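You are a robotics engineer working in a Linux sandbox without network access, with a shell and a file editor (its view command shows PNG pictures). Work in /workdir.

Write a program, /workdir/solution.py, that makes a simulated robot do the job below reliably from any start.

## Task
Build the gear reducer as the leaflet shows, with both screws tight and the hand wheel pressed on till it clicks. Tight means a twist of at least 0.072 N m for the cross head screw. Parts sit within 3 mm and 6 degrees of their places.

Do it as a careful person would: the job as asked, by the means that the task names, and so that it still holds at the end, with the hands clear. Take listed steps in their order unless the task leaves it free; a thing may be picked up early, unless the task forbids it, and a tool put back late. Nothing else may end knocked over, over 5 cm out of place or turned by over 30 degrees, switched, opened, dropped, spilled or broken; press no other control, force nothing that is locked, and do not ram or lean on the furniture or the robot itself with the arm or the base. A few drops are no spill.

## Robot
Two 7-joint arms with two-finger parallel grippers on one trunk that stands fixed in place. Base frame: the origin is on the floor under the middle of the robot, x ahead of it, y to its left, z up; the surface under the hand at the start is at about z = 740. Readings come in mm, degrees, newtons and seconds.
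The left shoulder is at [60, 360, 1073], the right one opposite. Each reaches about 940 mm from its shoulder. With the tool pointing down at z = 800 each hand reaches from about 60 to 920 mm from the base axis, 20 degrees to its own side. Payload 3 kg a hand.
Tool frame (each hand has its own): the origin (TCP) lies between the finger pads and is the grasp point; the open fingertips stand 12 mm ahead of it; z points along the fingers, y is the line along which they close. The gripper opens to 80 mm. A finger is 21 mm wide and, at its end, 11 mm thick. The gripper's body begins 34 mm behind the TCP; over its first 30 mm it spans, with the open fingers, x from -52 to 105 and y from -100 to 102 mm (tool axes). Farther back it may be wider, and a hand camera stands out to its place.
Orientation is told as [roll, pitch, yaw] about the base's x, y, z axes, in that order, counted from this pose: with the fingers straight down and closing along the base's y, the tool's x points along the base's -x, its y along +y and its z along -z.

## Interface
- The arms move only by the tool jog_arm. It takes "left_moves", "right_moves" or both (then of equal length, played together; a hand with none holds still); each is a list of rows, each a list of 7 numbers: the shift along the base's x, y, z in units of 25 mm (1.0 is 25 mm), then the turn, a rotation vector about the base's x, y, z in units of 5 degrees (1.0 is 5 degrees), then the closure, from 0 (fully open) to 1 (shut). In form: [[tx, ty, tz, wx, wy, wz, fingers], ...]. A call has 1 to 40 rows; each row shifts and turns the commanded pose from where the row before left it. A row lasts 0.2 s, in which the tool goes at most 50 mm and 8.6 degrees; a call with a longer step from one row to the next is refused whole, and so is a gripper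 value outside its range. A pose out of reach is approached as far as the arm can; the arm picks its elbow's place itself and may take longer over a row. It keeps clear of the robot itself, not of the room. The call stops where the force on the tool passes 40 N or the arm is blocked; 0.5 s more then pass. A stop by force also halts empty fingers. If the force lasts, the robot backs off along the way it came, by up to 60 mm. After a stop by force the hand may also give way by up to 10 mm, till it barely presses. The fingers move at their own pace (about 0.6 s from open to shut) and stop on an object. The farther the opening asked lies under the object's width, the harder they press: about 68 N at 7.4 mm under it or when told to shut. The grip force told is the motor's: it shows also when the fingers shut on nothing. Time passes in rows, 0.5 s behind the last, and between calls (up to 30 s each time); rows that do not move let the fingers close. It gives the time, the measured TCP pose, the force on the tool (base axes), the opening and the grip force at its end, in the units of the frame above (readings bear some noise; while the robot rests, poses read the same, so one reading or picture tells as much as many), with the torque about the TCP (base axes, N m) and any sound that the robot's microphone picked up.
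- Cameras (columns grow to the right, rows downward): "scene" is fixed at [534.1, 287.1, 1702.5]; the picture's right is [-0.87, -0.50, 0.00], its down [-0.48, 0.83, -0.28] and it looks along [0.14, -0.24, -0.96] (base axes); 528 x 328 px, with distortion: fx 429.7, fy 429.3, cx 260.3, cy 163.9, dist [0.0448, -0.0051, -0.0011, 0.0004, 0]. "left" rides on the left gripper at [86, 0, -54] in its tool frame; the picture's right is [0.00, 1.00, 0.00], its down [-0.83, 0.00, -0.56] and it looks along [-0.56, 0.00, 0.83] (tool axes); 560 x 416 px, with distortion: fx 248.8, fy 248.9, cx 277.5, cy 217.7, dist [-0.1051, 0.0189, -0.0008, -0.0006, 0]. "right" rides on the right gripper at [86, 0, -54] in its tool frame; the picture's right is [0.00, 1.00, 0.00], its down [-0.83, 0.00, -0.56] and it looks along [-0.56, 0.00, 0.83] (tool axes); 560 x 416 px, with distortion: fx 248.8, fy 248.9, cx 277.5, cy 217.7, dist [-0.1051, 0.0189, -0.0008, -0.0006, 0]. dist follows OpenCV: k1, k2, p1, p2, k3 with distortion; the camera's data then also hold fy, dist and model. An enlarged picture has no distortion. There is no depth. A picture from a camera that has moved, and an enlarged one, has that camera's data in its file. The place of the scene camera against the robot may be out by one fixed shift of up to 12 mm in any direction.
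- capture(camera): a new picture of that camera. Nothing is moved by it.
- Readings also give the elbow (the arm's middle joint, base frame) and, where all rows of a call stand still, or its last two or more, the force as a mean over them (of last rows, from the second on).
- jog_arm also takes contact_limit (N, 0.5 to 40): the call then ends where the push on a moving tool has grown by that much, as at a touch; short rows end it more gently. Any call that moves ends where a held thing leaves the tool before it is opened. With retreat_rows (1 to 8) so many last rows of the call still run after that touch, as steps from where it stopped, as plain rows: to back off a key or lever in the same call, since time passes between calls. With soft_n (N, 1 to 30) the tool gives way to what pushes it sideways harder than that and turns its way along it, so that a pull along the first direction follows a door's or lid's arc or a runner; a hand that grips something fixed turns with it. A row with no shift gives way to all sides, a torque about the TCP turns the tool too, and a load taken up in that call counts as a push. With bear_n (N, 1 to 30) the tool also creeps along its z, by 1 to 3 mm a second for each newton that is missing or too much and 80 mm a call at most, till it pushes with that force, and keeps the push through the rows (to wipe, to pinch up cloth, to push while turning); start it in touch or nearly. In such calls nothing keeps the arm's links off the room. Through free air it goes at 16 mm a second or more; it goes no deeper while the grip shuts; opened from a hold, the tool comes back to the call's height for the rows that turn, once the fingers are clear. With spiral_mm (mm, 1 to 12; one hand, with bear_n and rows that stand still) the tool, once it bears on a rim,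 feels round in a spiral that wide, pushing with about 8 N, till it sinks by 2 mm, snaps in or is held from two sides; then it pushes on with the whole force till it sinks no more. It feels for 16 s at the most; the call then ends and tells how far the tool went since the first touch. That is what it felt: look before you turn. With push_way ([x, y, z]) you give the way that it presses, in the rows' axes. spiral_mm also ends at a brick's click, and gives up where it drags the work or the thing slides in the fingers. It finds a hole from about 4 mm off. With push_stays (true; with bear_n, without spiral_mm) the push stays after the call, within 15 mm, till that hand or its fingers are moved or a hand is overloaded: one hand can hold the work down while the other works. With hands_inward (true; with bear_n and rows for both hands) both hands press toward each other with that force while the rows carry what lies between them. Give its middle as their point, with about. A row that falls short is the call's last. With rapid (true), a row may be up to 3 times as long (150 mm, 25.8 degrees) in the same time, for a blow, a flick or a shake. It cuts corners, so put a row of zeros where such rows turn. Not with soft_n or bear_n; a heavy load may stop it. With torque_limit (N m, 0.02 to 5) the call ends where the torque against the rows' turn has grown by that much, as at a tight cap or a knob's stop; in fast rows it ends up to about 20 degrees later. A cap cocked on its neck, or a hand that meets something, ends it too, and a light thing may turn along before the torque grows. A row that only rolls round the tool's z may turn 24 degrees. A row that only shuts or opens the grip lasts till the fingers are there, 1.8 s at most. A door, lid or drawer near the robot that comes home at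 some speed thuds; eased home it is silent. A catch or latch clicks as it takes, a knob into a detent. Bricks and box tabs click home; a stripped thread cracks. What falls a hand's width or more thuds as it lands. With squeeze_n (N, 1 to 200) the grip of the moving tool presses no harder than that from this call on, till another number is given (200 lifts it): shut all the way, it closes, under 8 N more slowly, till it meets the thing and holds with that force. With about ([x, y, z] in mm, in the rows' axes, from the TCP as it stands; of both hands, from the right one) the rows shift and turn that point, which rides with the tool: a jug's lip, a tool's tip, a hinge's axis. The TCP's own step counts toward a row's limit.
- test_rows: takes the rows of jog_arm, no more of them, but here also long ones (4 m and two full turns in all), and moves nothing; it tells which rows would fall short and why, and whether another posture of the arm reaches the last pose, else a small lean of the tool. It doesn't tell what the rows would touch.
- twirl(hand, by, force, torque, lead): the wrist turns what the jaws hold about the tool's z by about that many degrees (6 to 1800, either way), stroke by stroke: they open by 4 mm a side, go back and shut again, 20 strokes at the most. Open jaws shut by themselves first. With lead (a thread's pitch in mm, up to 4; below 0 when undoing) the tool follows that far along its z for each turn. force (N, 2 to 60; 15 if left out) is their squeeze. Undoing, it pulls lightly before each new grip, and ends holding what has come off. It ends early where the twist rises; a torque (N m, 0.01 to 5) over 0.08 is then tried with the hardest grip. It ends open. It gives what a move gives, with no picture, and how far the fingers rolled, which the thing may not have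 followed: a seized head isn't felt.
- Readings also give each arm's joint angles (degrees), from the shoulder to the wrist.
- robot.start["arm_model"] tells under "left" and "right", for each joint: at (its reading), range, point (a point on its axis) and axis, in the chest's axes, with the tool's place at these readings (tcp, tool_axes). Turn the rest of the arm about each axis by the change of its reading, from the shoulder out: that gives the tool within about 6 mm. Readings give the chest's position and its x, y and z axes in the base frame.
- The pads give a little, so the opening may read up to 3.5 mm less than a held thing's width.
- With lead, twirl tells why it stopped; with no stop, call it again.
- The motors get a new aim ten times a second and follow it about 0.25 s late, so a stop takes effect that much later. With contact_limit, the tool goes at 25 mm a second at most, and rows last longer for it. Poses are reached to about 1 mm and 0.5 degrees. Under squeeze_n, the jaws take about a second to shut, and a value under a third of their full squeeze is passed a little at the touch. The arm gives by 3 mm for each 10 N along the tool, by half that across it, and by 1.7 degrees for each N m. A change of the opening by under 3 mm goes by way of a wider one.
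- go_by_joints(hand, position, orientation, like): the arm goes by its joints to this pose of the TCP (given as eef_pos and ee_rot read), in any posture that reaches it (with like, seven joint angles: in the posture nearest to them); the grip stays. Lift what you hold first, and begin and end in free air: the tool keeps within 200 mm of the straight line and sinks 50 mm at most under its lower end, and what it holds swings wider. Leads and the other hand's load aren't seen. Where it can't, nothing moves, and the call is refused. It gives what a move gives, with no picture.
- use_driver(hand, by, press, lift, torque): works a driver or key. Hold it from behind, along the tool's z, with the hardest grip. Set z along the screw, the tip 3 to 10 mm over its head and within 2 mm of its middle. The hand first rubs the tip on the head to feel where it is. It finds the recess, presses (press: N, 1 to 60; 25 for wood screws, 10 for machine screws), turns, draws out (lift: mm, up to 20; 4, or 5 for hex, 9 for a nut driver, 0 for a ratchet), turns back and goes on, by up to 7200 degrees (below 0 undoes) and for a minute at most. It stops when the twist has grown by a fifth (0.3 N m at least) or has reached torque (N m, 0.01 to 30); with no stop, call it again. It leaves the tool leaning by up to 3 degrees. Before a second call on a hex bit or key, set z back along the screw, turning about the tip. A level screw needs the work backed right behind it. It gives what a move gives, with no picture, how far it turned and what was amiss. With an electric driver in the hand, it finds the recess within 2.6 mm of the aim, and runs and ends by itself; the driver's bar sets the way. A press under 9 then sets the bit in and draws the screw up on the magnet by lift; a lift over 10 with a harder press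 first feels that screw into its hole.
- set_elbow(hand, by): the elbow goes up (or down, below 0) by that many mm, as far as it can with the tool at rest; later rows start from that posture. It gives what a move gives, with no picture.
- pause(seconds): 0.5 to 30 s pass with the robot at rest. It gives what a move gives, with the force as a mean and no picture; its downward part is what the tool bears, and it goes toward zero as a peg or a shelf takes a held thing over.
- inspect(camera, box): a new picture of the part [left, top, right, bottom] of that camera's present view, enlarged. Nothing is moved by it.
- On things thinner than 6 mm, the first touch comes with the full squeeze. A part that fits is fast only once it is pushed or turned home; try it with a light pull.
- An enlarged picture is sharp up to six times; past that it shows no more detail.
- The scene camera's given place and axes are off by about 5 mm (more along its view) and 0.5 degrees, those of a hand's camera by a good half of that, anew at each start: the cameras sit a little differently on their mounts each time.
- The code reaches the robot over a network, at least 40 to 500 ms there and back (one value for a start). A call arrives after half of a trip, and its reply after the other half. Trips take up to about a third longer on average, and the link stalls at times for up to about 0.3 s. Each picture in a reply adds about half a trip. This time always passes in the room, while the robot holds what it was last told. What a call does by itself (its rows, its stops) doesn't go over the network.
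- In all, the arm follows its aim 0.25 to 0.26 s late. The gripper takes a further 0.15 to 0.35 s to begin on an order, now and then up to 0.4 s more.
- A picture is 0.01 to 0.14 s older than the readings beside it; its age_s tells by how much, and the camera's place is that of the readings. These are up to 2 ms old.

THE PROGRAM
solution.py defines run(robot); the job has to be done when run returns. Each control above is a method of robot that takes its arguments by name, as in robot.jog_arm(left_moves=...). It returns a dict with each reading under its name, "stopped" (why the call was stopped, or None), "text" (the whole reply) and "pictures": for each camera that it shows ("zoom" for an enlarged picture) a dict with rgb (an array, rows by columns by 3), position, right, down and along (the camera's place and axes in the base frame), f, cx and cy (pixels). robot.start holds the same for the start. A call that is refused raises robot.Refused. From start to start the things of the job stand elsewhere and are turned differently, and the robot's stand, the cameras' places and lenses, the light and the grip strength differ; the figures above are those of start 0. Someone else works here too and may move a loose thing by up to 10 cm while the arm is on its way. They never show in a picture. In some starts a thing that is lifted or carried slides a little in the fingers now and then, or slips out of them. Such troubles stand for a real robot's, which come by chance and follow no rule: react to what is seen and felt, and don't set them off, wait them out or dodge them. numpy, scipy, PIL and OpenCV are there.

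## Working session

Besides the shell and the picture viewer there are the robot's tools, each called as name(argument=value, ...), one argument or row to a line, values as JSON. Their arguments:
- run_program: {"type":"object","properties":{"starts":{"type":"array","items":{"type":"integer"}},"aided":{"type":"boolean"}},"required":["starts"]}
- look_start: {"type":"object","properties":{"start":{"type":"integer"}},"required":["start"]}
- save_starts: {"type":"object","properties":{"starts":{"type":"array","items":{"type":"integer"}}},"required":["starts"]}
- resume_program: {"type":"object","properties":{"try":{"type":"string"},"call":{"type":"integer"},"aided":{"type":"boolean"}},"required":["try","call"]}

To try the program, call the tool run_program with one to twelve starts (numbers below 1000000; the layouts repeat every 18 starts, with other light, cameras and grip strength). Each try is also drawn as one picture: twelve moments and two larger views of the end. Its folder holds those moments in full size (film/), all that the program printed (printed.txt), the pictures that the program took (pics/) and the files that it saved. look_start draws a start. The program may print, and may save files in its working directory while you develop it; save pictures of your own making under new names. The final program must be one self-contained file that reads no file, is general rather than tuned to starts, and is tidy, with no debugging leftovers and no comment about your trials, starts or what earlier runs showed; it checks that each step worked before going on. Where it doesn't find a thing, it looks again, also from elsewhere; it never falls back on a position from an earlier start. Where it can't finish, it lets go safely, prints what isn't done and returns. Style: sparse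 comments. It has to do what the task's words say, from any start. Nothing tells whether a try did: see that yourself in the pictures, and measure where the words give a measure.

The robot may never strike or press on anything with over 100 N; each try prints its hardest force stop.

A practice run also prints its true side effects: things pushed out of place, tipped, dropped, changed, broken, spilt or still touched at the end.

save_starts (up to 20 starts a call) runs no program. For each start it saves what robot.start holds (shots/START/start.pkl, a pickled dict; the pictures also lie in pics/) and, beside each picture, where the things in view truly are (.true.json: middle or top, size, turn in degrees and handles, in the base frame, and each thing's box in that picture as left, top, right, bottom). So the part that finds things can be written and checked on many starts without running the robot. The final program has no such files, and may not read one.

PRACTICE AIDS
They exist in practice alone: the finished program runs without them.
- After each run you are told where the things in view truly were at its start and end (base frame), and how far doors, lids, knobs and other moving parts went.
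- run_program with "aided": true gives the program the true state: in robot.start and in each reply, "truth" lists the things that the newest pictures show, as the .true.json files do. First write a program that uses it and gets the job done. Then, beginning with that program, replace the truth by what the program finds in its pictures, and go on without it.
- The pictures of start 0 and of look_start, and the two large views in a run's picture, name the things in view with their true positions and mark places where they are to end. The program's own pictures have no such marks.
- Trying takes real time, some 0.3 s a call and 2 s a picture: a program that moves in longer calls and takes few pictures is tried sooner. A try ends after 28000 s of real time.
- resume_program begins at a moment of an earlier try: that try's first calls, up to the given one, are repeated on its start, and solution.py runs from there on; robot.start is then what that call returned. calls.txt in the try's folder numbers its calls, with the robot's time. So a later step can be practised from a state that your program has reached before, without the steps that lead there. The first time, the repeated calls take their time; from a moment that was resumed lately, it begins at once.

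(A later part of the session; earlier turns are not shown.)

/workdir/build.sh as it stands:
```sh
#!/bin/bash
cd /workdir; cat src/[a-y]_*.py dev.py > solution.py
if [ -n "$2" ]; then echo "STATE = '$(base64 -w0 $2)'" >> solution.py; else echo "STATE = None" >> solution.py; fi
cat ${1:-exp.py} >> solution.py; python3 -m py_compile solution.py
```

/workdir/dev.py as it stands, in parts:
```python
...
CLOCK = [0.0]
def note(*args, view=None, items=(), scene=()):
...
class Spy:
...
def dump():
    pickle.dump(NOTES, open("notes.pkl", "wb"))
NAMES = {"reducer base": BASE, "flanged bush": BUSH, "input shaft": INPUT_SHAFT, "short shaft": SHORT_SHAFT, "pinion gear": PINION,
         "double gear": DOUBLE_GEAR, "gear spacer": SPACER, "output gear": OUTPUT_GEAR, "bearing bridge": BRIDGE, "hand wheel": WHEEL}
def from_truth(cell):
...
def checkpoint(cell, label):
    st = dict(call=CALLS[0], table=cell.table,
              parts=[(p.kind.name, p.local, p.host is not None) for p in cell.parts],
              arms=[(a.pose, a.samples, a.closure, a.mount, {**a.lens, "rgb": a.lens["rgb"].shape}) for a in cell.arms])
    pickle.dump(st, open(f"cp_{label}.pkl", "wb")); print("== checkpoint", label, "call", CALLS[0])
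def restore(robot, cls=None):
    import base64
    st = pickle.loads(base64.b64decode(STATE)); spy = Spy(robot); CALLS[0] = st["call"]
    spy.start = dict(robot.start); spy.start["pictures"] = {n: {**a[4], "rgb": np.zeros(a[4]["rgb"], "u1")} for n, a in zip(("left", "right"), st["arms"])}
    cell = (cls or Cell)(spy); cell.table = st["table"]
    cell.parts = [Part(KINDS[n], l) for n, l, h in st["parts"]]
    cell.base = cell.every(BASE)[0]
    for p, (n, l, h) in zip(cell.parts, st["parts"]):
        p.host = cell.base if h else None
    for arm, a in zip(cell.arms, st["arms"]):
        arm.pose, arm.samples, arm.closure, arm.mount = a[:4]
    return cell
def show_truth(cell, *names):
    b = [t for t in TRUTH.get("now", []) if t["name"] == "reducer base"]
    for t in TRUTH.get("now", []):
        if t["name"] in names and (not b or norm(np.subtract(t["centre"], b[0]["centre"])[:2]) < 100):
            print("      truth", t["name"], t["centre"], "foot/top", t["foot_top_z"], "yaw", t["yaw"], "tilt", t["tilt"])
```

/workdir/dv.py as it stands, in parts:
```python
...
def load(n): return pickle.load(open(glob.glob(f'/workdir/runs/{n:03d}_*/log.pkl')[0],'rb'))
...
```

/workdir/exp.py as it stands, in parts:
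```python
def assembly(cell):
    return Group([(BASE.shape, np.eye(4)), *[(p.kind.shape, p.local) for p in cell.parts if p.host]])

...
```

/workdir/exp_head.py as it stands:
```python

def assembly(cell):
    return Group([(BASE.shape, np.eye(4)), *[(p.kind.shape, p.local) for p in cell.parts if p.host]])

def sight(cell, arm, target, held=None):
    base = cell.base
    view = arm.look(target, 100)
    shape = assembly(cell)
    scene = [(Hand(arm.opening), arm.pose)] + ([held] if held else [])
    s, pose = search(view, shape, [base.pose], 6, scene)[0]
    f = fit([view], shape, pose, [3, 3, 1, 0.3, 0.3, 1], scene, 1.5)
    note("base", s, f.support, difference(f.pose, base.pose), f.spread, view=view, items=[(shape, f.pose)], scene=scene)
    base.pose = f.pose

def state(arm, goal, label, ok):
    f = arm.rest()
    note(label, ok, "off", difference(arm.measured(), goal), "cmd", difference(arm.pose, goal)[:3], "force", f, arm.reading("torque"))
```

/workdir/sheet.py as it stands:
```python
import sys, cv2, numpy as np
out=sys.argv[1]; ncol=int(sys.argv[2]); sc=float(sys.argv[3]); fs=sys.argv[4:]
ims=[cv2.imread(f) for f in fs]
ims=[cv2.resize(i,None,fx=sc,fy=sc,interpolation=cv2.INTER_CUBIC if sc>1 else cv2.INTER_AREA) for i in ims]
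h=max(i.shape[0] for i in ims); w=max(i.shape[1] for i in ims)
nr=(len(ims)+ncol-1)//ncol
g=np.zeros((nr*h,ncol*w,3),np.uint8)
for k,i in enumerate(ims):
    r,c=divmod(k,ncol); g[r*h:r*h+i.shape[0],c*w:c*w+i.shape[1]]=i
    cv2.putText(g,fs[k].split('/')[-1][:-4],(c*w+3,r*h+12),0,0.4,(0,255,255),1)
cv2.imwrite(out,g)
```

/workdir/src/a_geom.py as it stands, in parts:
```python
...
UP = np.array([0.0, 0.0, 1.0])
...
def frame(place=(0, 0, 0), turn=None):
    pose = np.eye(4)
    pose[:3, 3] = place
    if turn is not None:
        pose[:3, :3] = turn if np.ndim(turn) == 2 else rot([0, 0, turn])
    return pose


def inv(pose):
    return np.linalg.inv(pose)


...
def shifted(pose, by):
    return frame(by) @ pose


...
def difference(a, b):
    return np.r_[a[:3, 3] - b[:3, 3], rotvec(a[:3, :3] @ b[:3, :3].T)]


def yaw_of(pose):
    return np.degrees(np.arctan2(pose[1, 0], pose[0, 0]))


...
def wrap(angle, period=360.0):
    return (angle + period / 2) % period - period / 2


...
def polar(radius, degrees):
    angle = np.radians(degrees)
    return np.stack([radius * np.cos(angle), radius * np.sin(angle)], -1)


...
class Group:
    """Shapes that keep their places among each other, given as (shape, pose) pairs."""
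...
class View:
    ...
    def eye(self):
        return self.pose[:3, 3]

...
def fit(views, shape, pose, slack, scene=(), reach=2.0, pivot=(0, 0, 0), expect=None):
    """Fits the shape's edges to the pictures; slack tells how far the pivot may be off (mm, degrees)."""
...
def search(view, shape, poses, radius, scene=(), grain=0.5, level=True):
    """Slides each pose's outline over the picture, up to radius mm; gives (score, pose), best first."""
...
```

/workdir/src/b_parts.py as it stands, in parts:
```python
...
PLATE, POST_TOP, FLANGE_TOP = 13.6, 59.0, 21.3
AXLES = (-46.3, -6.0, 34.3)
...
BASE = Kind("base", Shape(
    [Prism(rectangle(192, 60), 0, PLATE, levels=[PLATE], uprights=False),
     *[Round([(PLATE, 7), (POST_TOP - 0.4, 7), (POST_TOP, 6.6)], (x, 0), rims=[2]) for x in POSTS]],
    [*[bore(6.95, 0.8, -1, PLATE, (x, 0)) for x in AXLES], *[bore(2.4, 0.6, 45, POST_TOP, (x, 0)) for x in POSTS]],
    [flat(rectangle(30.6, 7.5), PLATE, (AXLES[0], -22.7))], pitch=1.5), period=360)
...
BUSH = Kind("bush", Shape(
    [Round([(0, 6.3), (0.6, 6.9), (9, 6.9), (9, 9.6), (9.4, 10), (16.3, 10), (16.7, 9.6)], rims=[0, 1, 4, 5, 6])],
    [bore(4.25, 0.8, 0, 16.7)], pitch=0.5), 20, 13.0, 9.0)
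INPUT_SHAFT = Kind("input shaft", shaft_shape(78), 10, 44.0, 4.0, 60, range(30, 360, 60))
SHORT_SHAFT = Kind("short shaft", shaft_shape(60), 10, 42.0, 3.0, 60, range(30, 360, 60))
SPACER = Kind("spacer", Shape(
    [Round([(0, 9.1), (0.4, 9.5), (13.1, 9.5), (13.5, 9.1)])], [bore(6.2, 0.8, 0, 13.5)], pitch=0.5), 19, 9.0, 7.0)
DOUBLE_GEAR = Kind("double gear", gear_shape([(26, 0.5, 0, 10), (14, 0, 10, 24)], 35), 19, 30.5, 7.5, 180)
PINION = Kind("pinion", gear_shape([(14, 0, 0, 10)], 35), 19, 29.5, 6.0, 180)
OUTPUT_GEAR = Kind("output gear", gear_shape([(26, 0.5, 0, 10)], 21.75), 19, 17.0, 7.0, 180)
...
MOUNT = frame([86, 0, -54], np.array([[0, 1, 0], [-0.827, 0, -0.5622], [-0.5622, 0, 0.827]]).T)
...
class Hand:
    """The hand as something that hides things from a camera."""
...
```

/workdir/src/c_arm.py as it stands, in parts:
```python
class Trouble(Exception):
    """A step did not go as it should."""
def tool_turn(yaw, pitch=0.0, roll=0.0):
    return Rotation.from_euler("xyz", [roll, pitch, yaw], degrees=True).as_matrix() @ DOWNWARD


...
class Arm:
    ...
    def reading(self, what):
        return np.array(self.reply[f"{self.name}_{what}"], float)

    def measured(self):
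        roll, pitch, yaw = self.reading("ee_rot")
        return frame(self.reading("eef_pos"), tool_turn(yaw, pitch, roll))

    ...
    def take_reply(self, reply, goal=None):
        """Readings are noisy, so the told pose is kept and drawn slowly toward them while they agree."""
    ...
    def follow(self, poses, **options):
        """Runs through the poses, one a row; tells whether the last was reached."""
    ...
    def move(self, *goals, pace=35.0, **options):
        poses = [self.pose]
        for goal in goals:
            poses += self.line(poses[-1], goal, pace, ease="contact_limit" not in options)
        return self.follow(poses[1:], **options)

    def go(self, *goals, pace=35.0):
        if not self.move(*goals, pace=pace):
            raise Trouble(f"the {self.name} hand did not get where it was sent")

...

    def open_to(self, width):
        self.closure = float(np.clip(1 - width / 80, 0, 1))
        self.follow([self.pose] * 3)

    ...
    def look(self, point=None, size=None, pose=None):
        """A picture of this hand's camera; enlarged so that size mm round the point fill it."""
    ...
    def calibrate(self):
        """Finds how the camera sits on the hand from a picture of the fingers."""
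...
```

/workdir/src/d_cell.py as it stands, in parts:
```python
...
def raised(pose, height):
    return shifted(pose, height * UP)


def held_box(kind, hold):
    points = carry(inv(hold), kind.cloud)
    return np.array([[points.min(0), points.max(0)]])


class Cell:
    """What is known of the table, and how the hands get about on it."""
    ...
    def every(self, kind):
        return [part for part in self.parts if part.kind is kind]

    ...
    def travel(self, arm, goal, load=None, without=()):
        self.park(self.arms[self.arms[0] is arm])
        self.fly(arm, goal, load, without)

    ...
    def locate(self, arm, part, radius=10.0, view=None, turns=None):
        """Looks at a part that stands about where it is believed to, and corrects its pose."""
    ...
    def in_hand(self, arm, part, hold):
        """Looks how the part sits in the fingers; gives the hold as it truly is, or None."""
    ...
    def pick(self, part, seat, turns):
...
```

```bash
cd /workdir; cat runs/010_start0/printed.txt | cut -c1-200
```

```text
[2s #2]  calib True [ 2.12  0.16 -4.45  0.08 -0.22  0.07]
[4s #4]  calib True [ 2.73  0.37 -2.22 -0.04  0.22  0.1 ]
[11s #7] n000 locate base 0.63 0.82 [ 0.09 -0.07  0.13 -0.07 -0.37  0.18]
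[17s #9] n001 locate bush 0.64 0.93 [-0.04  0.67  0.31 -0.06  0.09  0.08]
[17s #9]  pick bush left 340 (np.float64(8.080836937150323), array([-1.18,  8.01,  0.  ])) 122.68
[27s #13]  gripped 18.60 38.2 [ 0.8 -0.2  0. ]
[32s #16] n002 in hand bush 0.54 0.95 [ 0.76  0.08 -0.23  0.13  0.25  0.16] [0.1  0.01 0.08 0.39 0.11 2.78]
[32s #17] n003 base 0.60 0.78 [ 0.11 -0.05  0.75 -0.16 -0.22 -0.14] [0.04 0.03 0.05 0.05 0.07 0.04]
== checkpoint hover call 17
down cmd [-0.04 -0.18 12.01] true-cmd [ 0.44 -0.41  0.09  0.24  0.04  0.03] read-true [-0.69 -0.85 -0.02] F [0.6 0.2 0.1] 0.8
up   cmd [ 0.08 -0.15 18.98] true-cmd [ 0.82  0.08  0.06 -0.14 -0.17  0.01] read-true [-0.29 -1.14 -0.18] F [-0.1 -0.1  0.2] 0.77
down cmd [ 0.1  -0.06 12.01] true-cmd [ 0.55  0.19  0.11 -0.13 -0.14  0.02] read-true [ 0.16 -0.64 -0.05] F [ 0.5  0.1 -0.8] 0.8
up   cmd [ 0.15 -0.03 19.05] true-cmd [ 0.54  0.18  0.44 -0.16 -0.14  0.01] read-true [ 0.51 -0.36 -0.11] F [0.2 0.  0.1] 0.77
down cmd [ 0.18 -0.03 12.07] true-cmd [ 0.39  0.09  0.46 -0.13 -0.16  0.02] read-true [ 0.84 -0.28  0.04] F [-0.2  0.2 -0.1] 0.8
up   cmd [-0.04 -0.19 19.  ] true-cmd [ 0.03  0.09  0.38 -0.13 -0.19  0.01] read-true [-0.29 -1.41 -0.41] F [1.5 0.5 0.6] 0.76
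down cmd [-0.07 -0.24 12.  ] true-cmd [ 0.3   0.25 -0.11 -0.14 -0.16  0.01] read-true [-0.82 -1.92  0.09] F [ 0.4  0.6 -0.7] 0.83
up   cmd [-0.09  0.06 19.01] true-cmd [-0.37  0.93  0.19 -0.15 -0.14  0.01] read-true [-0.24 -0.5  -0.13] F [ 0.4  0.3 -0.3] 0.78
down cmd [-0.17  0.16 12.06] true-cmd [-0.05  0.57  0.47  0.09 -0.52 -0.41] read-true [-1.11  0.53 -0.07] F [ 0.7  0.5 -0.8] 0.81
up   cmd [-0.02  0.09 18.91] true-cmd [ 0.84  0.6  -0.04  0.1  -0.54 -0.4 ] read-true [-0.96  0.06 -0.61] F [-0.5  0.4 -0.4] 0.76
step z cmd [ 0.   0.  17.6] true-cmd [ 0.79  0.6   0.14  0.11 -0.57 -0.46] read-true [-1.53 -0.24  0.02] F [ 0.   0.5 -0.1] 0.76
step z cmd [ 0.   0.  16.2] true-cmd [ 0.79  0.57  0.59  0.1  -0.56 -0.46] read-true [-0.02  0.89 -0.12] F [-0.8  0.7  0.3] 0.77
step z cmd [ 0.   0.  14.8] true-cmd [ 0.89  0.49  0.59  0.09 -0.57 -0.46] read-true [-0.02 -0.44  0.47] F [ 0.1 -0.4 -0.9] 0.79
step z cmd [ 0.   0.  13.4] true-cmd [ 0.99  0.44  0.6   0.11 -0.58 -0.45] read-true [-1.72  0.32  0.56] F [ 0.5  0.1 -0.1] 0.79
step z cmd [ 0.  0. 12.] true-cmd [ 1.03  0.37  0.51  0.11 -0.58 -0.45] read-true [ 0.24 -0.12  0.15] F [-0.4 -0.4 -0.7] 0.8
step x cmd [ 0.35  0.   12.  ] true-cmd [ 0.63  0.38  0.55  0.11 -0.57 -0.46] read-true [ 0.19 -0.12  0.11] F [ 0.2 -0.4 -0.9] 0.8
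step x cmd [ 0.7  0.  12. ] true-cmd [ 0.26  0.38  0.54  0.1  -0.57 -0.46] read-true [ 0.21 -0.13  0.12] F [-0.3  0.6  0.2] 0.82
step x cmd [ 1.05  0.   12.  ] true-cmd [-0.06  0.38  0.55  0.11 -0.56 -0.45] read-true [ 0.18 -0.12  0.11] F [-0.9 -0.3 -0.3] 0.8
step x cmd [ 1.4  0.  12. ] true-cmd [ 0.03  0.2   0.    0.23 -0.07 -0.12] read-true [-0.38 -1.18 -1.23] F [ 0.5 -1.1 -0.8] 0.79
step x cmd [ 1.75  0.   12.  ] true-cmd [ 0.91  0.79  0.32  0.24 -0.11 -0.09] read-true [-0.58  0.12  0.05] F [-0.3  0.4  0.1] 0.78
step x cmd [ 1.4  0.  12. ] true-cmd [ 0.29  0.34  0.18  0.23 -0.1  -0.1 ] read-true [-0.51 -0.53 -0.51] F [-1.  -0.1 -1. ] 0.8
step x cmd [ 1.05  0.   12.  ] true-cmd [ 0.68  0.17  0.28  0.24 -0.11 -0.1 ] read-true [-0.84 -0.76 -0.51] F [0.2 0.4 1. ] 0.81
step x cmd [ 0.7  0.  12. ] true-cmd [ 1.01  0.17  0.33  0.23 -0.11 -0.11] read-true [-0.83 -0.76 -0.46] F [ 0.3 -0.1 -1.3] 0.79
step x cmd [ 0.35  0.   12.  ] true-cmd [ 0.5  -0.41  0.3   0.21 -0.09 -0.12] read-true [-0.37  0.32 -0.33] F [ 0.1 -0.2 -0.2] 0.8
step x cmd [ 0.  0. 12.] true-cmd [ 0.41  0.59  0.21  0.22 -0.1  -0.11] read-true [-1.23 -0.59 -1.43] F [ 0.4 -0.2 -0.4] 0.8
rest cmd [ 0.  0. 12.] true-cmd [ 0.32  0.53  0.14  0.23 -0.1  -0.11] read-true [-1.24 -0.52 -1.47] F [-0.8 -1.   0.5] 0.8
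rest cmd [ 0.  0. 12.] true-cmd [ 0.33  0.52  0.15  0.23 -0.1  -0.11] read-true [-1.25 -0.51 -1.47] F [-0.6  0.9 -0.2] 0.8
rest cmd [ 0.  0. 12.] true-cmd [ 0.32  0.53  0.14  0.23 -0.1  -0.11] read-true [-1.24 -0.52 -1.46] F [ 0.7 -0.4 -0.5] 0.8
```

```bash
cd /workdir; python3 - <<'E'
import pickle,numpy as np
hold,local=pickle.load(open('runs/010_start0/hold.pkl','rb'))
head=open('exp_head.py').read()
open('exp.py','w').write(head+f'''
HOLD=np.array({hold.tolist()}); LOCAL=np.array({local.tolist()})
'''+'''
def rel(cell, arm, part, hold, local, label):
    base = cell.base
    view = arm.look((base.pose @ local)[:3, 3] + 9 * UP, 100)
    shape = assembly(cell)
    scene = [(Hand(arm.opening), arm.pose), (part.kind.shape, arm.pose @ inv(hold))]
    s, pose = search(view, shape, [base.pose], 6, scene)[0]
    f = fit([view], shape, pose, [3, 3, 3, 1, 1, 1], scene, 2.0)
    print(f"  {label} {CLOCK[0]:.0f}s", "off", difference(arm.pose @ inv(hold), f.pose @ local), "base", difference(f.pose, base.pose)[[0,1,2,5]], "F", arm.reading("force"), round(f.support, 2))
    return f.pose

def run(robot):
    cell = restore(robot); arm = cell.arms[0]; base = cell.base
    part = [p for p in cell.parts if p.local is None][0]; hold, local, entry = HOLD, LOCAL, 9
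    down = [0, 0, -1]
    for mode in ("plain", "bear+soft", "bear", "dither", "soft"):
        for err in ([0.6, 0, 0], [0, 1.1, 0], [-1.1, -1.1, 0]):
            print(mode, err)
            arm.go(raised(base.pose @ local @ hold, entry + 7), pace=8)
            hold = cell.in_hand(arm, part, hold)
            base.pose = rel(cell, arm, part, hold, local, "hover")
            off = shifted(base.pose @ local @ hold, np.array(err, float))
            arm.go(raised(off, entry + 1), pace=4)
            rel(cell, arm, part, hold, local, "before")
            try:
                if mode == "plain": arm.move(raised(off, 3), pace=1, contact_limit=15)
                if mode == "soft": arm.move(raised(off, 3), pace=1, contact_limit=15, soft_n=1)
                if mode == "bear": arm.follow([arm.pose] * 12, bear_n=12, push_way=down)
                if mode == "bear+soft": arm.follow([arm.pose] * 12, bear_n=6, soft_n=1, push_way=down)
                if mode == "dither":
                    c = arm.pose
                    arm.follow([shifted(c, [*polar(min(1.3, 0.2 * k), 60 * k), 0]) for k in range(14)] + [c], bear_n=3, push_way=down)
            except robot.Refused as e:
                print("refused", e); break
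            base.pose = rel(cell, arm, part, hold, local, "after")
            arm.move(raised(arm.pose, 12), pace=4)
''')
E
./build.sh exp.py runs/010_start0/cp_hover.pkl
```

```text
(no output)
```

resume_program(
  try="010_start0",
  call=17,
)

```text
start 0: the program crashed; ended at 33 s after 0 calls; force stops 0; side effects: gb bush1 is still touched; picture: runs/011_start0/film.png
truly, at the start (base frame, mm): reducer base middle [664.0, 53.0, 769.0], turned -68.0 degrees; flanged bush middle [776.0, 175.0, 748.0], turned -91.0 degrees; input shaft middle [786.0, 423.0, 783.0], turned -89.0 degrees; flanged bush middle [699.0, 258.0, 748.0], turned -72.0 degrees; short shaft middle [787.0, 380.0, 774.0], turned -89.0 degrees; flanged bush middle [722.0, 354.0, 748.0], turned -96.0 degrees; short shaft middle [788.0, 337.0, 774.0], turned -89.0 degrees; pinion gear middle [630.0, 214.0, 757.0], turned -68.0 degrees; double gear middle [627.0, 293.0, 757.0], turned -77.0 degrees; gear spacer middle [631.0, -163.0, 747.0], turned -53.0 degrees; output gear middle [597.0, -226.0, 751.0], turned -82.0 degrees; bearing bridge middle [799.0, -17.0, 758.0], turned -67.0 degrees; hand wheel middle [732.0, -154.0, 749.0], turned -80.0 degrees; bridge rest middle [799.0, -17.0, 747.0], turned -67.0 degrees; cross screwdriver middle [786.0, -331.0, 755.0], turned -20.0 degrees
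truly, at the end (base frame, mm): reducer base middle [664.0, 53.0, 769.0], turned -68.0 degrees; flanged bush middle [776.0, 175.0, 748.0], turned -91.0 degrees; input shaft middle [786.0, 423.0, 783.0], turned -89.0 degrees; flanged bush middle [646.0, 95.0, 772.0], turned -88.0 degrees; short shaft middle [787.0, 380.0, 774.0], turned -89.0 degrees; flanged bush middle [722.0, 354.0, 748.0], turned -96.0 degrees; short shaft middle [788.0, 337.0, 774.0], turned -89.0 degrees; pinion gear middle [630.0, 214.0, 757.0], turned -68.0 degrees; double gear middle [627.0, 293.0, 757.0], turned -77.0 degrees; gear spacer middle [631.0, -163.0, 747.0], turned -53.0 degrees; output gear middle [597.0, -226.0, 751.0], turned -82.0 degrees; bearing bridge middle [799.0, -17.0, 758.0], turned -67.0 degrees; hand wheel middle [732.0, -154.0, 749.0], turned -80.0 degrees; bridge rest middle [799.0, -17.0, 747.0], turned -67.0 degrees; shaft holder middle [788.0, 338.0, 748.0], turned -89.0 degrees; leaflet middle [1021.0, 62.0, 873.0], turned -104.0 degrees
Traceback (most recent call last):
  File "solution.py", line 902, in run
    cell = restore(robot); arm = cell.arms[0]; base = cell.base
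  File "solution.py", line 856, in restore
    cell = (cls or Cell)(spy); cell.table = st["table"]
  File "solution.py", line 655, in __init__
    self.arms = [Arm(robot, "left"), Arm(robot, "right")]
                 ~~~^^^^^^^^^^^^^^^
  File "solution.py", line 520, in __init__
    self.pose, self.samples = self.measured(), 1
                              ~~~~~~~~~~~~~^^
  File "solution.py", line 529, in measured
    roll, pitch, yaw = self.reading("ee_rot")
                       ~~~~~~~~~~~~^^^^^^^^^^
  File "solution.py", line 526, in reading
    return np.array(self.reply[f"{self.name}_{what}"], float)
                    ~~~~~~~~~~^^^^^^^^^^^^^^^^^^^^^^^
KeyError: 'left_ee_rot'
```

```bash
cd /workdir; grep -v -e "in hand" -e hover runs/011*/printed.txt | cut -c1-150
```

```text
Traceback (most recent call last):
  File "solution.py", line 902, in run
    cell = restore(robot); arm = cell.arms[0]; base = cell.base
  File "solution.py", line 856, in restore
    cell = (cls or Cell)(spy); cell.table = st["table"]
  File "solution.py", line 655, in __init__
    self.arms = [Arm(robot, "left"), Arm(robot, "right")]
                 ~~~^^^^^^^^^^^^^^^
  File "solution.py", line 520, in __init__
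    self.pose, self.samples = self.measured(), 1
                              ~~~~~~~~~~~~~^^
  File "solution.py", line 529, in measured
    roll, pitch, yaw = self.reading("ee_rot")
                       ~~~~~~~~~~~~^^^^^^^^^^
  File "solution.py", line 526, in reading
    return np.array(self.reply[f"{self.name}_{what}"], float)
                    ~~~~~~~~~~^^^^^^^^^^^^^^^^^^^^^^^
KeyError: 'left_ee_rot'
```

```bash
cd /workdir; sed -i 's/spy.start = dict(robot.start); spy.start\["pictures"\]/spy.start = dict(spy.pause(seconds=0.5)); spy.start["pictures"]/' dev.py; ./build.sh exp.py runs/010_start0/cp_hover.pkl
```

```text
(no output)
```

resume_program(
  try="010_start0",
  call=17,
)

```text
start 0: the program crashed; ended at 141 s after 90 calls; force stops 0; side effects: gb bush1 is still touched; picture: runs/012_start0/film.png
truly, at the start (base frame, mm): reducer base middle [664.0, 53.0, 769.0], turned -68.0 degrees; flanged bush middle [776.0, 175.0, 748.0], turned -91.0 degrees; input shaft middle [786.0, 423.0, 783.0], turned -89.0 degrees; flanged bush middle [699.0, 258.0, 748.0], turned -72.0 degrees; short shaft middle [787.0, 380.0, 774.0], turned -89.0 degrees; flanged bush middle [722.0, 354.0, 748.0], turned -96.0 degrees; short shaft middle [788.0, 337.0, 774.0], turned -89.0 degrees; pinion gear middle [630.0, 214.0, 757.0], turned -68.0 degrees; double gear middle [627.0, 293.0, 757.0], turned -77.0 degrees; gear spacer middle [631.0, -163.0, 747.0], turned -53.0 degrees; output gear middle [597.0, -226.0, 751.0], turned -82.0 degrees; bearing bridge middle [799.0, -17.0, 758.0], turned -67.0 degrees; hand wheel middle [732.0, -154.0, 749.0], turned -80.0 degrees; bridge rest middle [799.0, -17.0, 747.0], turned -67.0 degrees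; cross screwdriver middle [786.0, -331.0, 755.0], turned -20.0 degrees
truly, at the end (base frame, mm): reducer base middle [662.0, 55.0, 769.0], turned -65.0 degrees; flanged bush middle [776.0, 175.0, 748.0], turned -91.0 degrees; input shaft middle [786.0, 423.0, 783.0], turned -89.0 degrees; flanged bush middle [646.0, 95.0, 767.0], turned -84.0 degrees; short shaft middle [787.0, 380.0, 774.0], turned -89.0 degrees; flanged bush middle [722.0, 354.0, 748.0], turned -96.0 degrees; short shaft middle [788.0, 337.0, 774.0], turned -89.0 degrees; pinion gear middle [630.0, 214.0, 757.0], turned -68.0 degrees; double gear middle [627.0, 293.0, 757.0], turned -77.0 degrees; gear spacer middle [631.0, -163.0, 747.0], turned -53.0 degrees; output gear middle [597.0, -226.0, 751.0], turned -82.0 degrees; bearing bridge middle [799.0, -17.0, 758.0], turned -67.0 degrees; cross head screw middle [789.0, 294.0, 757.0], turned -89.0 degrees; cross head screw middle [790.0, 251.0, 757.0], turned -89.0 degrees; hand wheel middle [732.0, -154.0, 749.0], turned -80.0 degrees; bridge rest middle [799.0, -17.0, 747.0], turned -67.0 degrees
[-0.04  0.01  0.59 -0.23] F [-4.9  3.4 11.1] 0.86
bear [0, 1.1, 0]
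[100s #76] n007 in hand bush 0.54 0.97 [-0.01 -0.   -0.   -0.29 -0.07 -0.24] [0.1  0.01 0.08 0.3  0.11 2.88]
  hover 100s off [ 0.72  0.71 18.32  0.78 -0.19  0.01] base [-0.54 -0.61 -2.    0.21] F [-0.1 -0.2 -0.6] 0.8
  before 103s off [-0.01  0.91 10.18  0.34 -0.36  0.02] base [-0.86  0.09 -0.49 -0.04] F [ 0.4 -1.  -0.9] 0.86
  after 107s off [-6.69  3.96  8.46 -0.46  0.15  0.24] base [ 5.69 -2.97  0.81 -0.26] F [-2.6 -0.5 10.3] 0.28
bear [-1.1, -1.1, 0]
[110s #84] n008 in hand bush 0.53 0.94 [-0.01  0.   -0.02  0.16  1.    0.12] [0.1  0.01 0.08 0.26 0.11 2.92]
  hover 110s off [ 5.24 -5.12 17.14  0.31  0.65 -0.26] base [-5.36  4.61 -0.62  0.  ] F [ 1.  -0.1  0.2] 0.75
  before 113s off [-0.5  -1.    9.88  0.05  0.1   0.05] base [-0.49 -0.3   0.08 -0.01] F [ 0.5 -0.5 -0.4] 0.86
  after 117s off [-0.35  0.06  1.85  0.19  0.26 -0.01] base [-0.55  0.33  1.69 -0.08] F [ 1.   0.8 -1.1] 0.88
dither [0.6, 0, 0]
[120s #92] n009 in hand bush 0.53 0.96 [ 0.1   0.   -0.07 -0.01  0.27  0.  ] [0.1  0.01 0.08 0.25 0.11 2.93]
  hover 120s off [-0.05  1.33 17.28  0.04  0.44 -0.28] base [ 0.12 -1.21 -1.15  0.28] F [ 0.2 -0.4 -0.4] 0.82
  before 123s off [ 1.05 -0.52  9.83 -0.15 -0.28 -0.28] base [-0.13  0.08 -0.38  0.22] F [-0.6  0.6  0.1] 0.85
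  after 128s off [-0.25  0.32  5.06 -0.14 -0.24 -0.19] base [ 0.79 -0.12 -0.92  0.01] F [-0.9 -1.   0.7] 0.89
dither [0, 1.1, 0]
[130s #100] n010 in hand bush 0.54 0.95 [ 0.03  0.   -0.02 -0.01  0.14 -0.  ] [0.1  0.01 0.08 0.24 0.11 2.93]
  hover 130s off [-0.21  0.73 15.73  0.3   0.13  0.17] base [ 0.03 -0.79  0.49 -0.16] F [ 0.7  0.6 -0.2] 0.84
  before 133s off [-0.11  0.94 10.25 -0.36  0.27  0.15] base [-0.05 -0.41 -0.39 -0.02] F [0.2 0.8 0. ] 0.86
  after 138s off [-3.09  1.83  7.95 -0.42  1.95  0.35] base [ 2.89 -1.36  2.42 -0.22] F [-0.9 -1.   1.5] 0.51
dither [-1.1, -1.1, 0]
Traceback (most recent call last):
  File "solution.py", line 908, in run
    arm.go(raised(base.pose @ local @ hold, entry + 7), pace=8)
    ~~~~~~^^^^^^^^^^^^^^^^^^^^^^^^^^^^^^^^^^^^^^^^^^^^^^^^^^^^^
  File "solution.py", line 599, in go
    raise Trouble(f"the {self.name} hand did not get where it was sent")
<run_path>.Trouble: the left hand did not get where it was sent
```

```bash
cd /workdir; grep -v -e "in hand" -e hover runs/012*/printed.txt | cut -c1-150
```

```text
plain [0.6, 0, 0]
  before 38s off [ 0.3  -0.2  10.29  0.19  0.   -0.19] base [ 0.32  0.17 -0.2   0.16] F [ 0.  -0.9 -0.6] 0.85
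  after 40s off [ 3.56 -2.41  5.52  0.86 -2.24  0.15] base [-3.24  2.3  -2.56 -0.15] F [-6.6  2.2 11.6] 0.56
plain [0, 1.1, 0]
  before 47s off [-0.51  0.93 10.19  0.    0.59  0.22] base [ 0.26 -0.04  0.03 -0.22] F [-0.5  0.4  0.6] 0.85
  after 50s off [-0.37  0.48  2.47  0.23  0.14  0.24] base [ 0.17  0.43  0.72 -0.24] F [ 0.2 -0.5 -0.6] 0.88
plain [-1.1, -1.1, 0]
  before 56s off [-0.74 -1.64 10.14 -0.18 -0.11 -0.02] base [-0.29  0.4  -0.28  0.05] F [-0.2 -0.1  0.3] 0.86
  after 59s off [ 3.07 -3.62  5.08  0.39 -0.4   0.13] base [-4.3   2.45 -1.91 -0.13] F [-3.5  0.7 12.1] 0.31
bear+soft [0.6, 0, 0]
  before 65s off [1.03 0.02 9.95 0.1  0.02 0.13] base [-0.21 -0.07  0.28 -0.14] F [-0.3 -0.9 -0.3] 0.84
  after 69s off [-0.44  0.23  0.83 -0.17  0.15  0.07] base [ 0.08 -0.16 -0.73 -0.22] F [ 0.7 -0.1  5.3] 0.88
bear+soft [0, 1.1, 0]
  before 75s off [ 0.65  1.55 10.95  0.34  0.17  0.14] base [-0.65 -0.43 -0.69 -0.07] F [0.4 0.  0.5] 0.83
  after 78s off [-0.46  0.49  0.86  0.3   0.23  0.13] base [-1.98  0.8   0.09  0.04] F [-2.2  0.2  7.4] 0.87
bear+soft [-1.1, -1.1, 0]
  before 84s off [-1.02 -1.1   9.81 -0.08  0.13 -0.31] base [0.02 0.13 0.09 0.24] F [ 1.   0.  -0.2] 0.87
  after 88s off [-0.15  0.17  0.87  0.11 -0.3  -0.56] base [-1.19  0.52 -0.83  0.46] F [-1.6  0.4  6.3] 0.88
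bear [0.6, 0, 0]
  before 94s off [ 1.11  0.06  9.66 -0.2   0.12  0.28] base [-0.49 -0.2  -0.03 -0.24] F [-0.2  0.6 -0.4] 0.85
  after 97s off [ 0.68 -0.15  9.04 -0.21  0.12  0.27] base [-0.04  0.01  0.59 -0.23] F [-4.9  3.4 11.1] 0.86
bear [0, 1.1, 0]
  before 103s off [-0.01  0.91 10.18  0.34 -0.36  0.02] base [-0.86  0.09 -0.49 -0.04] F [ 0.4 -1.  -0.9] 0.86
  after 107s off [-6.69  3.96  8.46 -0.46  0.15  0.24] base [ 5.69 -2.97  0.81 -0.26] F [-2.6 -0.5 10.3] 0.28
bear [-1.1, -1.1, 0]
  before 113s off [-0.5  -1.    9.88  0.05  0.1   0.05] base [-0.49 -0.3   0.08 -0.01] F [ 0.5 -0.5 -0.4] 0.86
  after 117s off [-0.35  0.06  1.85  0.19  0.26 -0.01] base [-0.55  0.33  1.69 -0.08] F [ 1.   0.8 -1.1] 0.88
dither [0.6, 0, 0]
  before 123s off [ 1.05 -0.52  9.83 -0.15 -0.28 -0.28] base [-0.13  0.08 -0.38  0.22] F [-0.6  0.6  0.1] 0.85
  after 128s off [-0.25  0.32  5.06 -0.14 -0.24 -0.19] base [ 0.79 -0.12 -0.92  0.01] F [-0.9 -1.   0.7] 0.89
dither [0, 1.1, 0]
  before 133s off [-0.11  0.94 10.25 -0.36  0.27  0.15] base [-0.05 -0.41 -0.39 -0.02] F [0.2 0.8 0. ] 0.86
  after 138s off [-3.09  1.83  7.95 -0.42  1.95  0.35] base [ 2.89 -1.36  2.42 -0.22] F [-0.9 -1.   1.5] 0.51
dither [-1.1, -1.1, 0]
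Traceback (most recent call last):
  File "solution.py", line 908, in run
    arm.go(raised(base.pose @ local @ hold, entry + 7), pace=8)
    ~~~~~~^^^^^^^^^^^^^^^^^^^^^^^^^^^^^^^^^^^^^^^^^^^^^^^^^^^^^
  File "solution.py", line 599, in go
    raise Trouble(f"the {self.name} hand did not get where it was sent")
<run_path>.Trouble: the left hand did not get where it was sent
```

```bash
cd /workdir; grep "<jog" runs/012*/printed.txt | cut -c1-220; ls runs/012*/pics | head -80 | tr '\n' ' '; sed -n 1,30p runs/012*/calls.txt | tr '\n' ';'
```

```text
023_zoom.json 023_zoom.png 026_zoom.json 026_zoom.png 027_zoom.json 027_zoom.png 030_zoom.json 030_zoom.png 032_zoom.json 032_zoom.png 036_zoom.json 036_zoom.png 037_zoom.json 037_zoom.png 039_zoom.json 039_zoom.png 042_zoom.json 042_zoom.png 045_zoom.json 045_zoom.png 046_zoom.json 046_zoom.png 049_zoom.json 049_zoom.png 051_zoom.json 051_zoom.png 055_zoom.json 055_zoom.png 056_zoom.json 056_zoom.png 058_zoom.json 058_zoom.png 061_zoom.json 061_zoom.png 064_zoom.json 064_zoom.png 065_zoom.json 065_zoom.png 068_zoom.json 068_zoom.png 070_zoom.json 070_zoom.png 074_zoom.json 074_zoom.png 075_zoom.json 075_zoom.png 077_zoom.json 077_zoom.png 080_zoom.json 080_zoom.png 083_zoom.json 083_zoom.png 084_zoom.json 084_zoom.png 087_zoom.json 087_zoom.png 089_zoom.json 089_zoom.png 093_zoom.json 093_zoom.png 094_zoom.json 094_zoom.png 096_zoom.json 096_zoom.png 099_zoom.json 099_zoom.png 102_zoom.json 102_zoom.png 103_zoom.json 103_zoom.png 106_zoom.json 106_zoom.png 108_zoom.json 108_zoom.png 112_zoom.json 112_zoom.png 113_zoom.json 113_zoom.png 115_zoom.json 115_zoom.png 1 1.6 s jog_arm;2 1.8 s inspect;3 3.7 s jog_arm;4 3.9 s inspect;5 7.7 s jog_arm;6 11.0 s jog_arm;7 11.2 s inspect;8 17.0 s jog_arm;9 17.1 s inspect;10 21.2 s jog_arm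;11 22.7 s jog_arm;12 24.1 s jog_arm;13 27.0 s jog_arm;14 28.6 s jog_arm;15 32.5 s jog_arm;16 32.7 s inspect;17 33.0 s inspect;18 34.2 s pause;19 35.0 s jog_arm;20 35.2 s inspect;21 35.6 s inspect;22 37.7 s jog_arm;23 37.9 s inspect;24 40.4 s jog_arm;25 40.6 s inspect;26 42.8 s jog_arm;27 44.1 s jog_arm;28 44.3 s inspect;29 44.9 s inspect;30 46.9 s jog_arm;
```

```bash
cd /workdir; R=runs/012_start0/pics; python3 sheet.py pics/s.png 3 0.8 $R/030_zoom.png $R/032_zoom.png $R/049_zoom.png $R/051_zoom.png $R/106_zoom.png $R/108_zoom.png; grep -c . runs/012*/printed.txt; grep "jog" runs/012*/printed.txt | head
```

```text
67
```

View /workdir/pics/s.png

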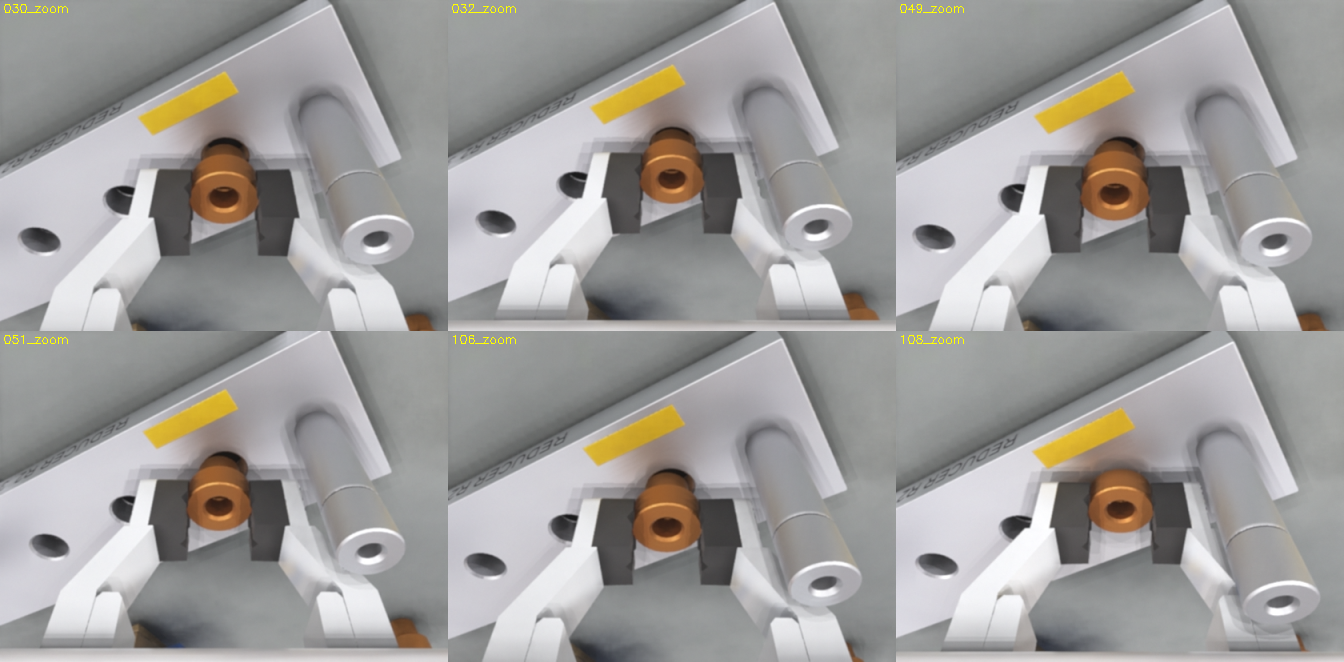

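```bash
cd /workdir; python3 - <<'E'
s=open('src/c_arm.py').read()
s=s.replace('''    def open_to(self, width):''','''    def bear(self, force, rows=8, soft=1.0):
        """Presses straight down with that force, and gives way to the sides."""
        self.follow([self.pose] * rows, bear_n=force, soft_n=soft, push_way=[0, 0, -1])
        self.take_reply(self.reply)

    def open_to(self, width):''')
open('src/c_arm.py','w').write(s)
E
cat > exp.py <<'E'

def assembly(cell):
    return Group([(BASE.shape, np.eye(4)), *[(p.kind.shape, p.local) for p in cell.parts if p.host]])

def sight(cell, arm, target, held=None):
    base = cell.base
    view = arm.look(target, 100)
    shape = assembly(cell)
    scene = [(Hand(arm.opening), arm.pose)] + ([held] if held else [])
    s, pose = search(view, shape, [base.pose], 6, scene)[0]
    f = fit([view], shape, pose, [3, 3, 1, 0.3, 0.3, 1], scene, 1.5)
    note("base", s, f.support, difference(f.pose, base.pose), f.spread, view=view, items=[(shape, f.pose)], scene=scene)
    base.pose = f.pose

def gauge(cell, arm, part, held=None, span=12):
    kind = part.kind
    view = arm.look(part.middle, kind.size + 6)
    scene = cell.scene(arm, part.middle, [part]) + ([held] if held else [])
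    score, pose = search(view, kind.shape, [part.pose @ frame(turn=t) for t in (np.arange(-span, span + 1, 1.5) if kind.period else [0])], 2.5, scene)[0]
    f = fit([view], kind.shape, pose, [2, 2, 1, 0.5, 0.5, 4], scene, 1.0, kind.middle)
    d = difference(f.pose, part.pose)
    note("gauge", kind.name, score, f.support, d, "yaw", yaw_of(f.pose), f.spread, view=view, items=[(kind.shape, f.pose)], scene=scene)
    if kind.period:
        part.local = part.local @ frame(turn=d[5])

def state(arm, goal, label):
    note(label, "off", difference(arm.measured(), goal), "force", arm.reading("force"), arm.reading("torque"))
    return difference(arm.measured(), goal)[2]

def put(cell, part, local, turns, entry, mate=None):
    base = cell.base
    arm, hold, turn = cell.pick(part, base.pose @ local, turns)
    local = local @ frame(turn=turn)
    part.local = None
    cell.travel(arm, raised(base.pose @ local @ hold, entry + 10), held_box(part.kind, hold))
    hold = cell.in_hand(arm, part, hold)
    held = (part.kind.shape, arm.pose @ inv(hold))
    sight(cell, arm, (base.pose @ local)[:3, 3] + min(entry, 20) * UP, held)
    goal = base.pose @ local @ hold
    if mate:
        gauge(cell, arm, mate[0], held)
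    arm.go(raised(goal, entry + 1.5), pace=4)
    if mate:
        gear, count, phase, own_count, own_phase = mate
        way = np.degrees(np.arctan2(*(local[:2, 3] - gear.local[:2, 3])[::-1]))
        u = (way - yaw_of(gear.local)) * count / 360 - phase + (way + 180 - yaw_of(local)) * own_count / 360 - own_phase
        swing = wrap(u - 0.5, 1) * 360 / own_count
        ok = arm.move(raised(goal, 15), pace=4, contact_limit=5, soft_n=1); state(arm, goal, f"hex {ok} swing {swing:.1f}")
        local = local @ frame(turn=swing); goal = base.pose @ local @ hold
        arm.go(raised(goal, 12), pace=4)
    arm.bear(5, 10 if mate else 8 + entry // 3)
    short = state(arm, goal, "bear")
    if short > 3:
        cell.in_hand(arm, part, hold); sight(cell, arm, (base.pose @ local)[:3, 3], (part.kind.shape, arm.pose @ inv(hold)))
        checkpoint(cell, "stuck"); raise Trouble("stuck")
    arm.open_to(part.kind.width + 6)
    arm.go(raised(arm.pose, 45), pace=15)
    part.host, part.local = base, local
    note("placed yaw", yaw_of(base.pose @ local))
    gauge(cell, arm, part)
    show_truth(cell, "reducer base", *[n for n, k in NAMES.items() if k is part.kind])

def run(robot):
    cell = Cell(Spy(robot)); from_truth(cell)
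    try:
        for arm in cell.arms:
            arm.open_to(48); note("calib", arm.calibrate(), difference(arm.mount, MOUNT))
        arm = cell.arms[0]
        cell.travel(arm, frame(cell.base.middle + [-40, 0, 120], tool_turn(0)))
        cell.locate(arm, cell.base)
        free = range(0, 360, 10)
        for x, part in zip(AXLES, cell.every(BUSH)):
            put(cell, part, frame([x, 0, PLATE - 9]), free, 9)
        checkpoint(cell, "bushes")
        shafts = cell.every(INPUT_SHAFT) + cell.every(SHORT_SHAFT)[::-1]
        for x, part in zip(AXLES[::-1], shafts[::-1]):
            put(cell, part, frame([x, 0, FLANGE_TOP - 12]), free, 12)
        checkpoint(cell, "shafts")
        six = range(0, 360, 60)
        double = cell.every(DOUBLE_GEAR)[0]
        put(cell, cell.every(SPACER)[0], frame([AXLES[2], 0, FLANGE_TOP]), free, 48)
        put(cell, double, shafts[1].local @ frame([0, 0, 12]), six, 48)
        checkpoint(cell, "double")
        put(cell, cell.every(PINION)[0], shafts[0].local @ frame([0, 0, 12]), six, 66, (double, 26, 0.5, 14, 0))
        checkpoint(cell, "pinion")
        put(cell, cell.every(OUTPUT_GEAR)[0], shafts[2].local @ frame([0, 0, 25.5]), six, 35, (double, 14, 0, 26, 0.5))
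        checkpoint(cell, "gears")
    finally:
        dump()
E
./build.sh
```

```text
(no output)
```

run_program(
  starts=[0],
  aided=true,
)

```text
start 0: the program crashed; ended at 378 s after 165 calls; force stops 0; side effects: gb wheel is still touched; picture: runs/013_start0/film.png
truly, at the start (base frame, mm): reducer base middle [664.0, 53.0, 769.0], turned -68.0 degrees; flanged bush middle [776.0, 175.0, 748.0], turned -91.0 degrees; input shaft middle [786.0, 423.0, 783.0], turned -89.0 degrees; flanged bush middle [699.0, 258.0, 748.0], turned -72.0 degrees; short shaft middle [787.0, 380.0, 774.0], turned -89.0 degrees; flanged bush middle [722.0, 354.0, 748.0], turned -96.0 degrees; short shaft middle [788.0, 337.0, 774.0], turned -89.0 degrees; pinion gear middle [630.0, 214.0, 757.0], turned -68.0 degrees; double gear middle [627.0, 293.0, 757.0], turned -77.0 degrees; gear spacer middle [631.0, -163.0, 747.0], turned -53.0 degrees; output gear middle [597.0, -226.0, 751.0], turned -82.0 degrees; bearing bridge middle [799.0, -17.0, 758.0], turned -67.0 degrees; hand wheel middle [732.0, -154.0, 749.0], turned -80.0 degrees; bridge rest middle [799.0, -17.0, 747.0], turned -67.0 degrees; cross screwdriver middle [786.0, -331.0, 755.0], turned -20.0 degrees
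truly, at the end (base frame, mm): reducer base middle [663.0, 53.0, 769.0], turned -67.0 degrees; flanged bush middle [645.0, 96.0, 754.0], turned -108.0 degrees; input shaft middle [645.0, 95.0, 789.0], turned -137.0 degrees; flanged bush middle [661.0, 59.0, 753.0], turned -96.0 degrees; short shaft middle [676.0, 21.0, 780.0], turned -108.0 degrees; flanged bush middle [676.0, 21.0, 754.0], turned -137.0 degrees; short shaft middle [661.0, 59.0, 780.0], turned -117.0 degrees; pinion gear middle [645.0, 95.0, 780.0], turned -78.0 degrees; double gear middle [662.0, 59.0, 779.0], turned -114.0 degrees; gear spacer middle [676.0, 21.0, 768.0], turned -37.0 degrees; output gear middle [676.0, 21.0, 794.0], turned -47.0 degrees; bearing bridge middle [799.0, -17.0, 758.0], turned -67.0 degrees; hand wheel middle [732.0, -154.0, 749.0], turned -80.0 degrees; bridge rest middle [799.0, -17.0, 747.0], turned -67.0 degrees; leaflet middle [1021.0, 62.0, 873.0], turned -104.0 degrees; shaft holder middle [788.0, 338.0, 748.0], turned -89.0 degrees
ue swing -8.6 off [ 1.28  1.2  14.87  0.18  0.2   0.05] force [ 0.9  0.2 -0.2] [-0.02 -0.03  0.  ]
[329s #144]  bear off [ 0.12 -0.37  0.17 -0.02 -0.16 -0.07] force [ 0.7 -0.5  3.5] [-0.03 -0.04 -0.03]
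[332s #146]  placed yaw -76.63
[332s #147] n037 gauge pinion 0.45 0.78 [ 0.64 -0.98  1.91  0.41  0.19 -0.64] yaw -77.27 [0.05 0.1  0.16 0.1  0.09 0.12]
      truth reducer base [663.0, 53.0, 769.0] foot/top [740.0, 799.0] yaw -67.0 tilt 0
      truth pinion gear [645.0, 95.0, 779.0] foot/top [762.0, 797.0] yaw -77.0 tilt 0
== checkpoint pinion call 147
[342s #150] n038 locate output gear 0.48 0.86 [ -0.03   0.77  -0.17  -0.    -0.14 111.11]
[342s #150]  pick output gear right 180 (np.float64(59.105998821026915), array([ 0.1 , -0.07,  0.  ])) 242.61
[355s #154]  gripped 17.10 37.0 [-0.4 -0.7  0.6]
[361s #157] n039 in hand output gear 0.43 0.76 [ 0.1   0.05 -1.41  0.06 -0.99  0.17] [0.08 0.03 0.07 0.13 0.14 0.12]
[361s #158] n040 base 0.48 0.71 [ 0.62  1.44  0.42  0.67 -0.42  0.26] [0.03 0.09 0.1  0.06 0.05 0.03]
[361s #159] n041 gauge double gear 0.27 0.83 [  0.18   0.45   0.37   0.09  -0.02 -12.21] yaw -129.97 [0.09 0.27 0.34 0.28 0.28 0.26]
   <jog_arm #161> stopped in row 6 (right hand): the force on the tool changed by as much as was asked; the commanded pose now lies on the row's line, as far along as the tool got
[373s #161]  hex False swing 1.8 off [ 0.89  0.79 20.38  0.41  0.04 -0.01] force [-0.9  0.1  1.6] [0.   0.03 0.  ]
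[377s #163]  bear off [-0.5  -1.01  7.38  0.13 -0.26  0.22] force [-0.1  0.  -0.7] [-0.03  0.05  0.01]
[377s #164] n042 in hand output gear 0.35 0.80 [-0.22  0.02  0.14 -0.08  0.63 -0.39] [0.08 0.03 0.07 0.12 0.14 0.11]
[377s #165] n043 base 0.41 0.62 [ 0.04 -0.51 -0.5   0.11 -0.02 -0.08] [0.04 0.07 0.05 0.04 0.04 0.03]
== checkpoint stuck call 165
Traceback (most recent call last):
  File "solution.py", line 960, in run
    put(cell, cell.every(OUTPUT_GEAR)[0], shafts[2].local @ frame([0, 0, 25.5]), six, 35, (double, 14, 0, 26, 0.5))
    ~~~^^^^^^^^^^^^^^^^^^^^^^^^^^^^^^^^^^^^^^^^^^^^^^^^^^^^^^^^^^^^^^^^^^^^^^^^^^^^^^^^^^^^^^^^^^^^^^^^^^^^^^^^^^^^
  File "solution.py", line 929, in put
    checkpoint(cell, "stuck"); raise Trouble("stuck")
                               ^^^^^^^^^^^^^^^^^^^^^^
<run_path>.Trouble: stuck
```

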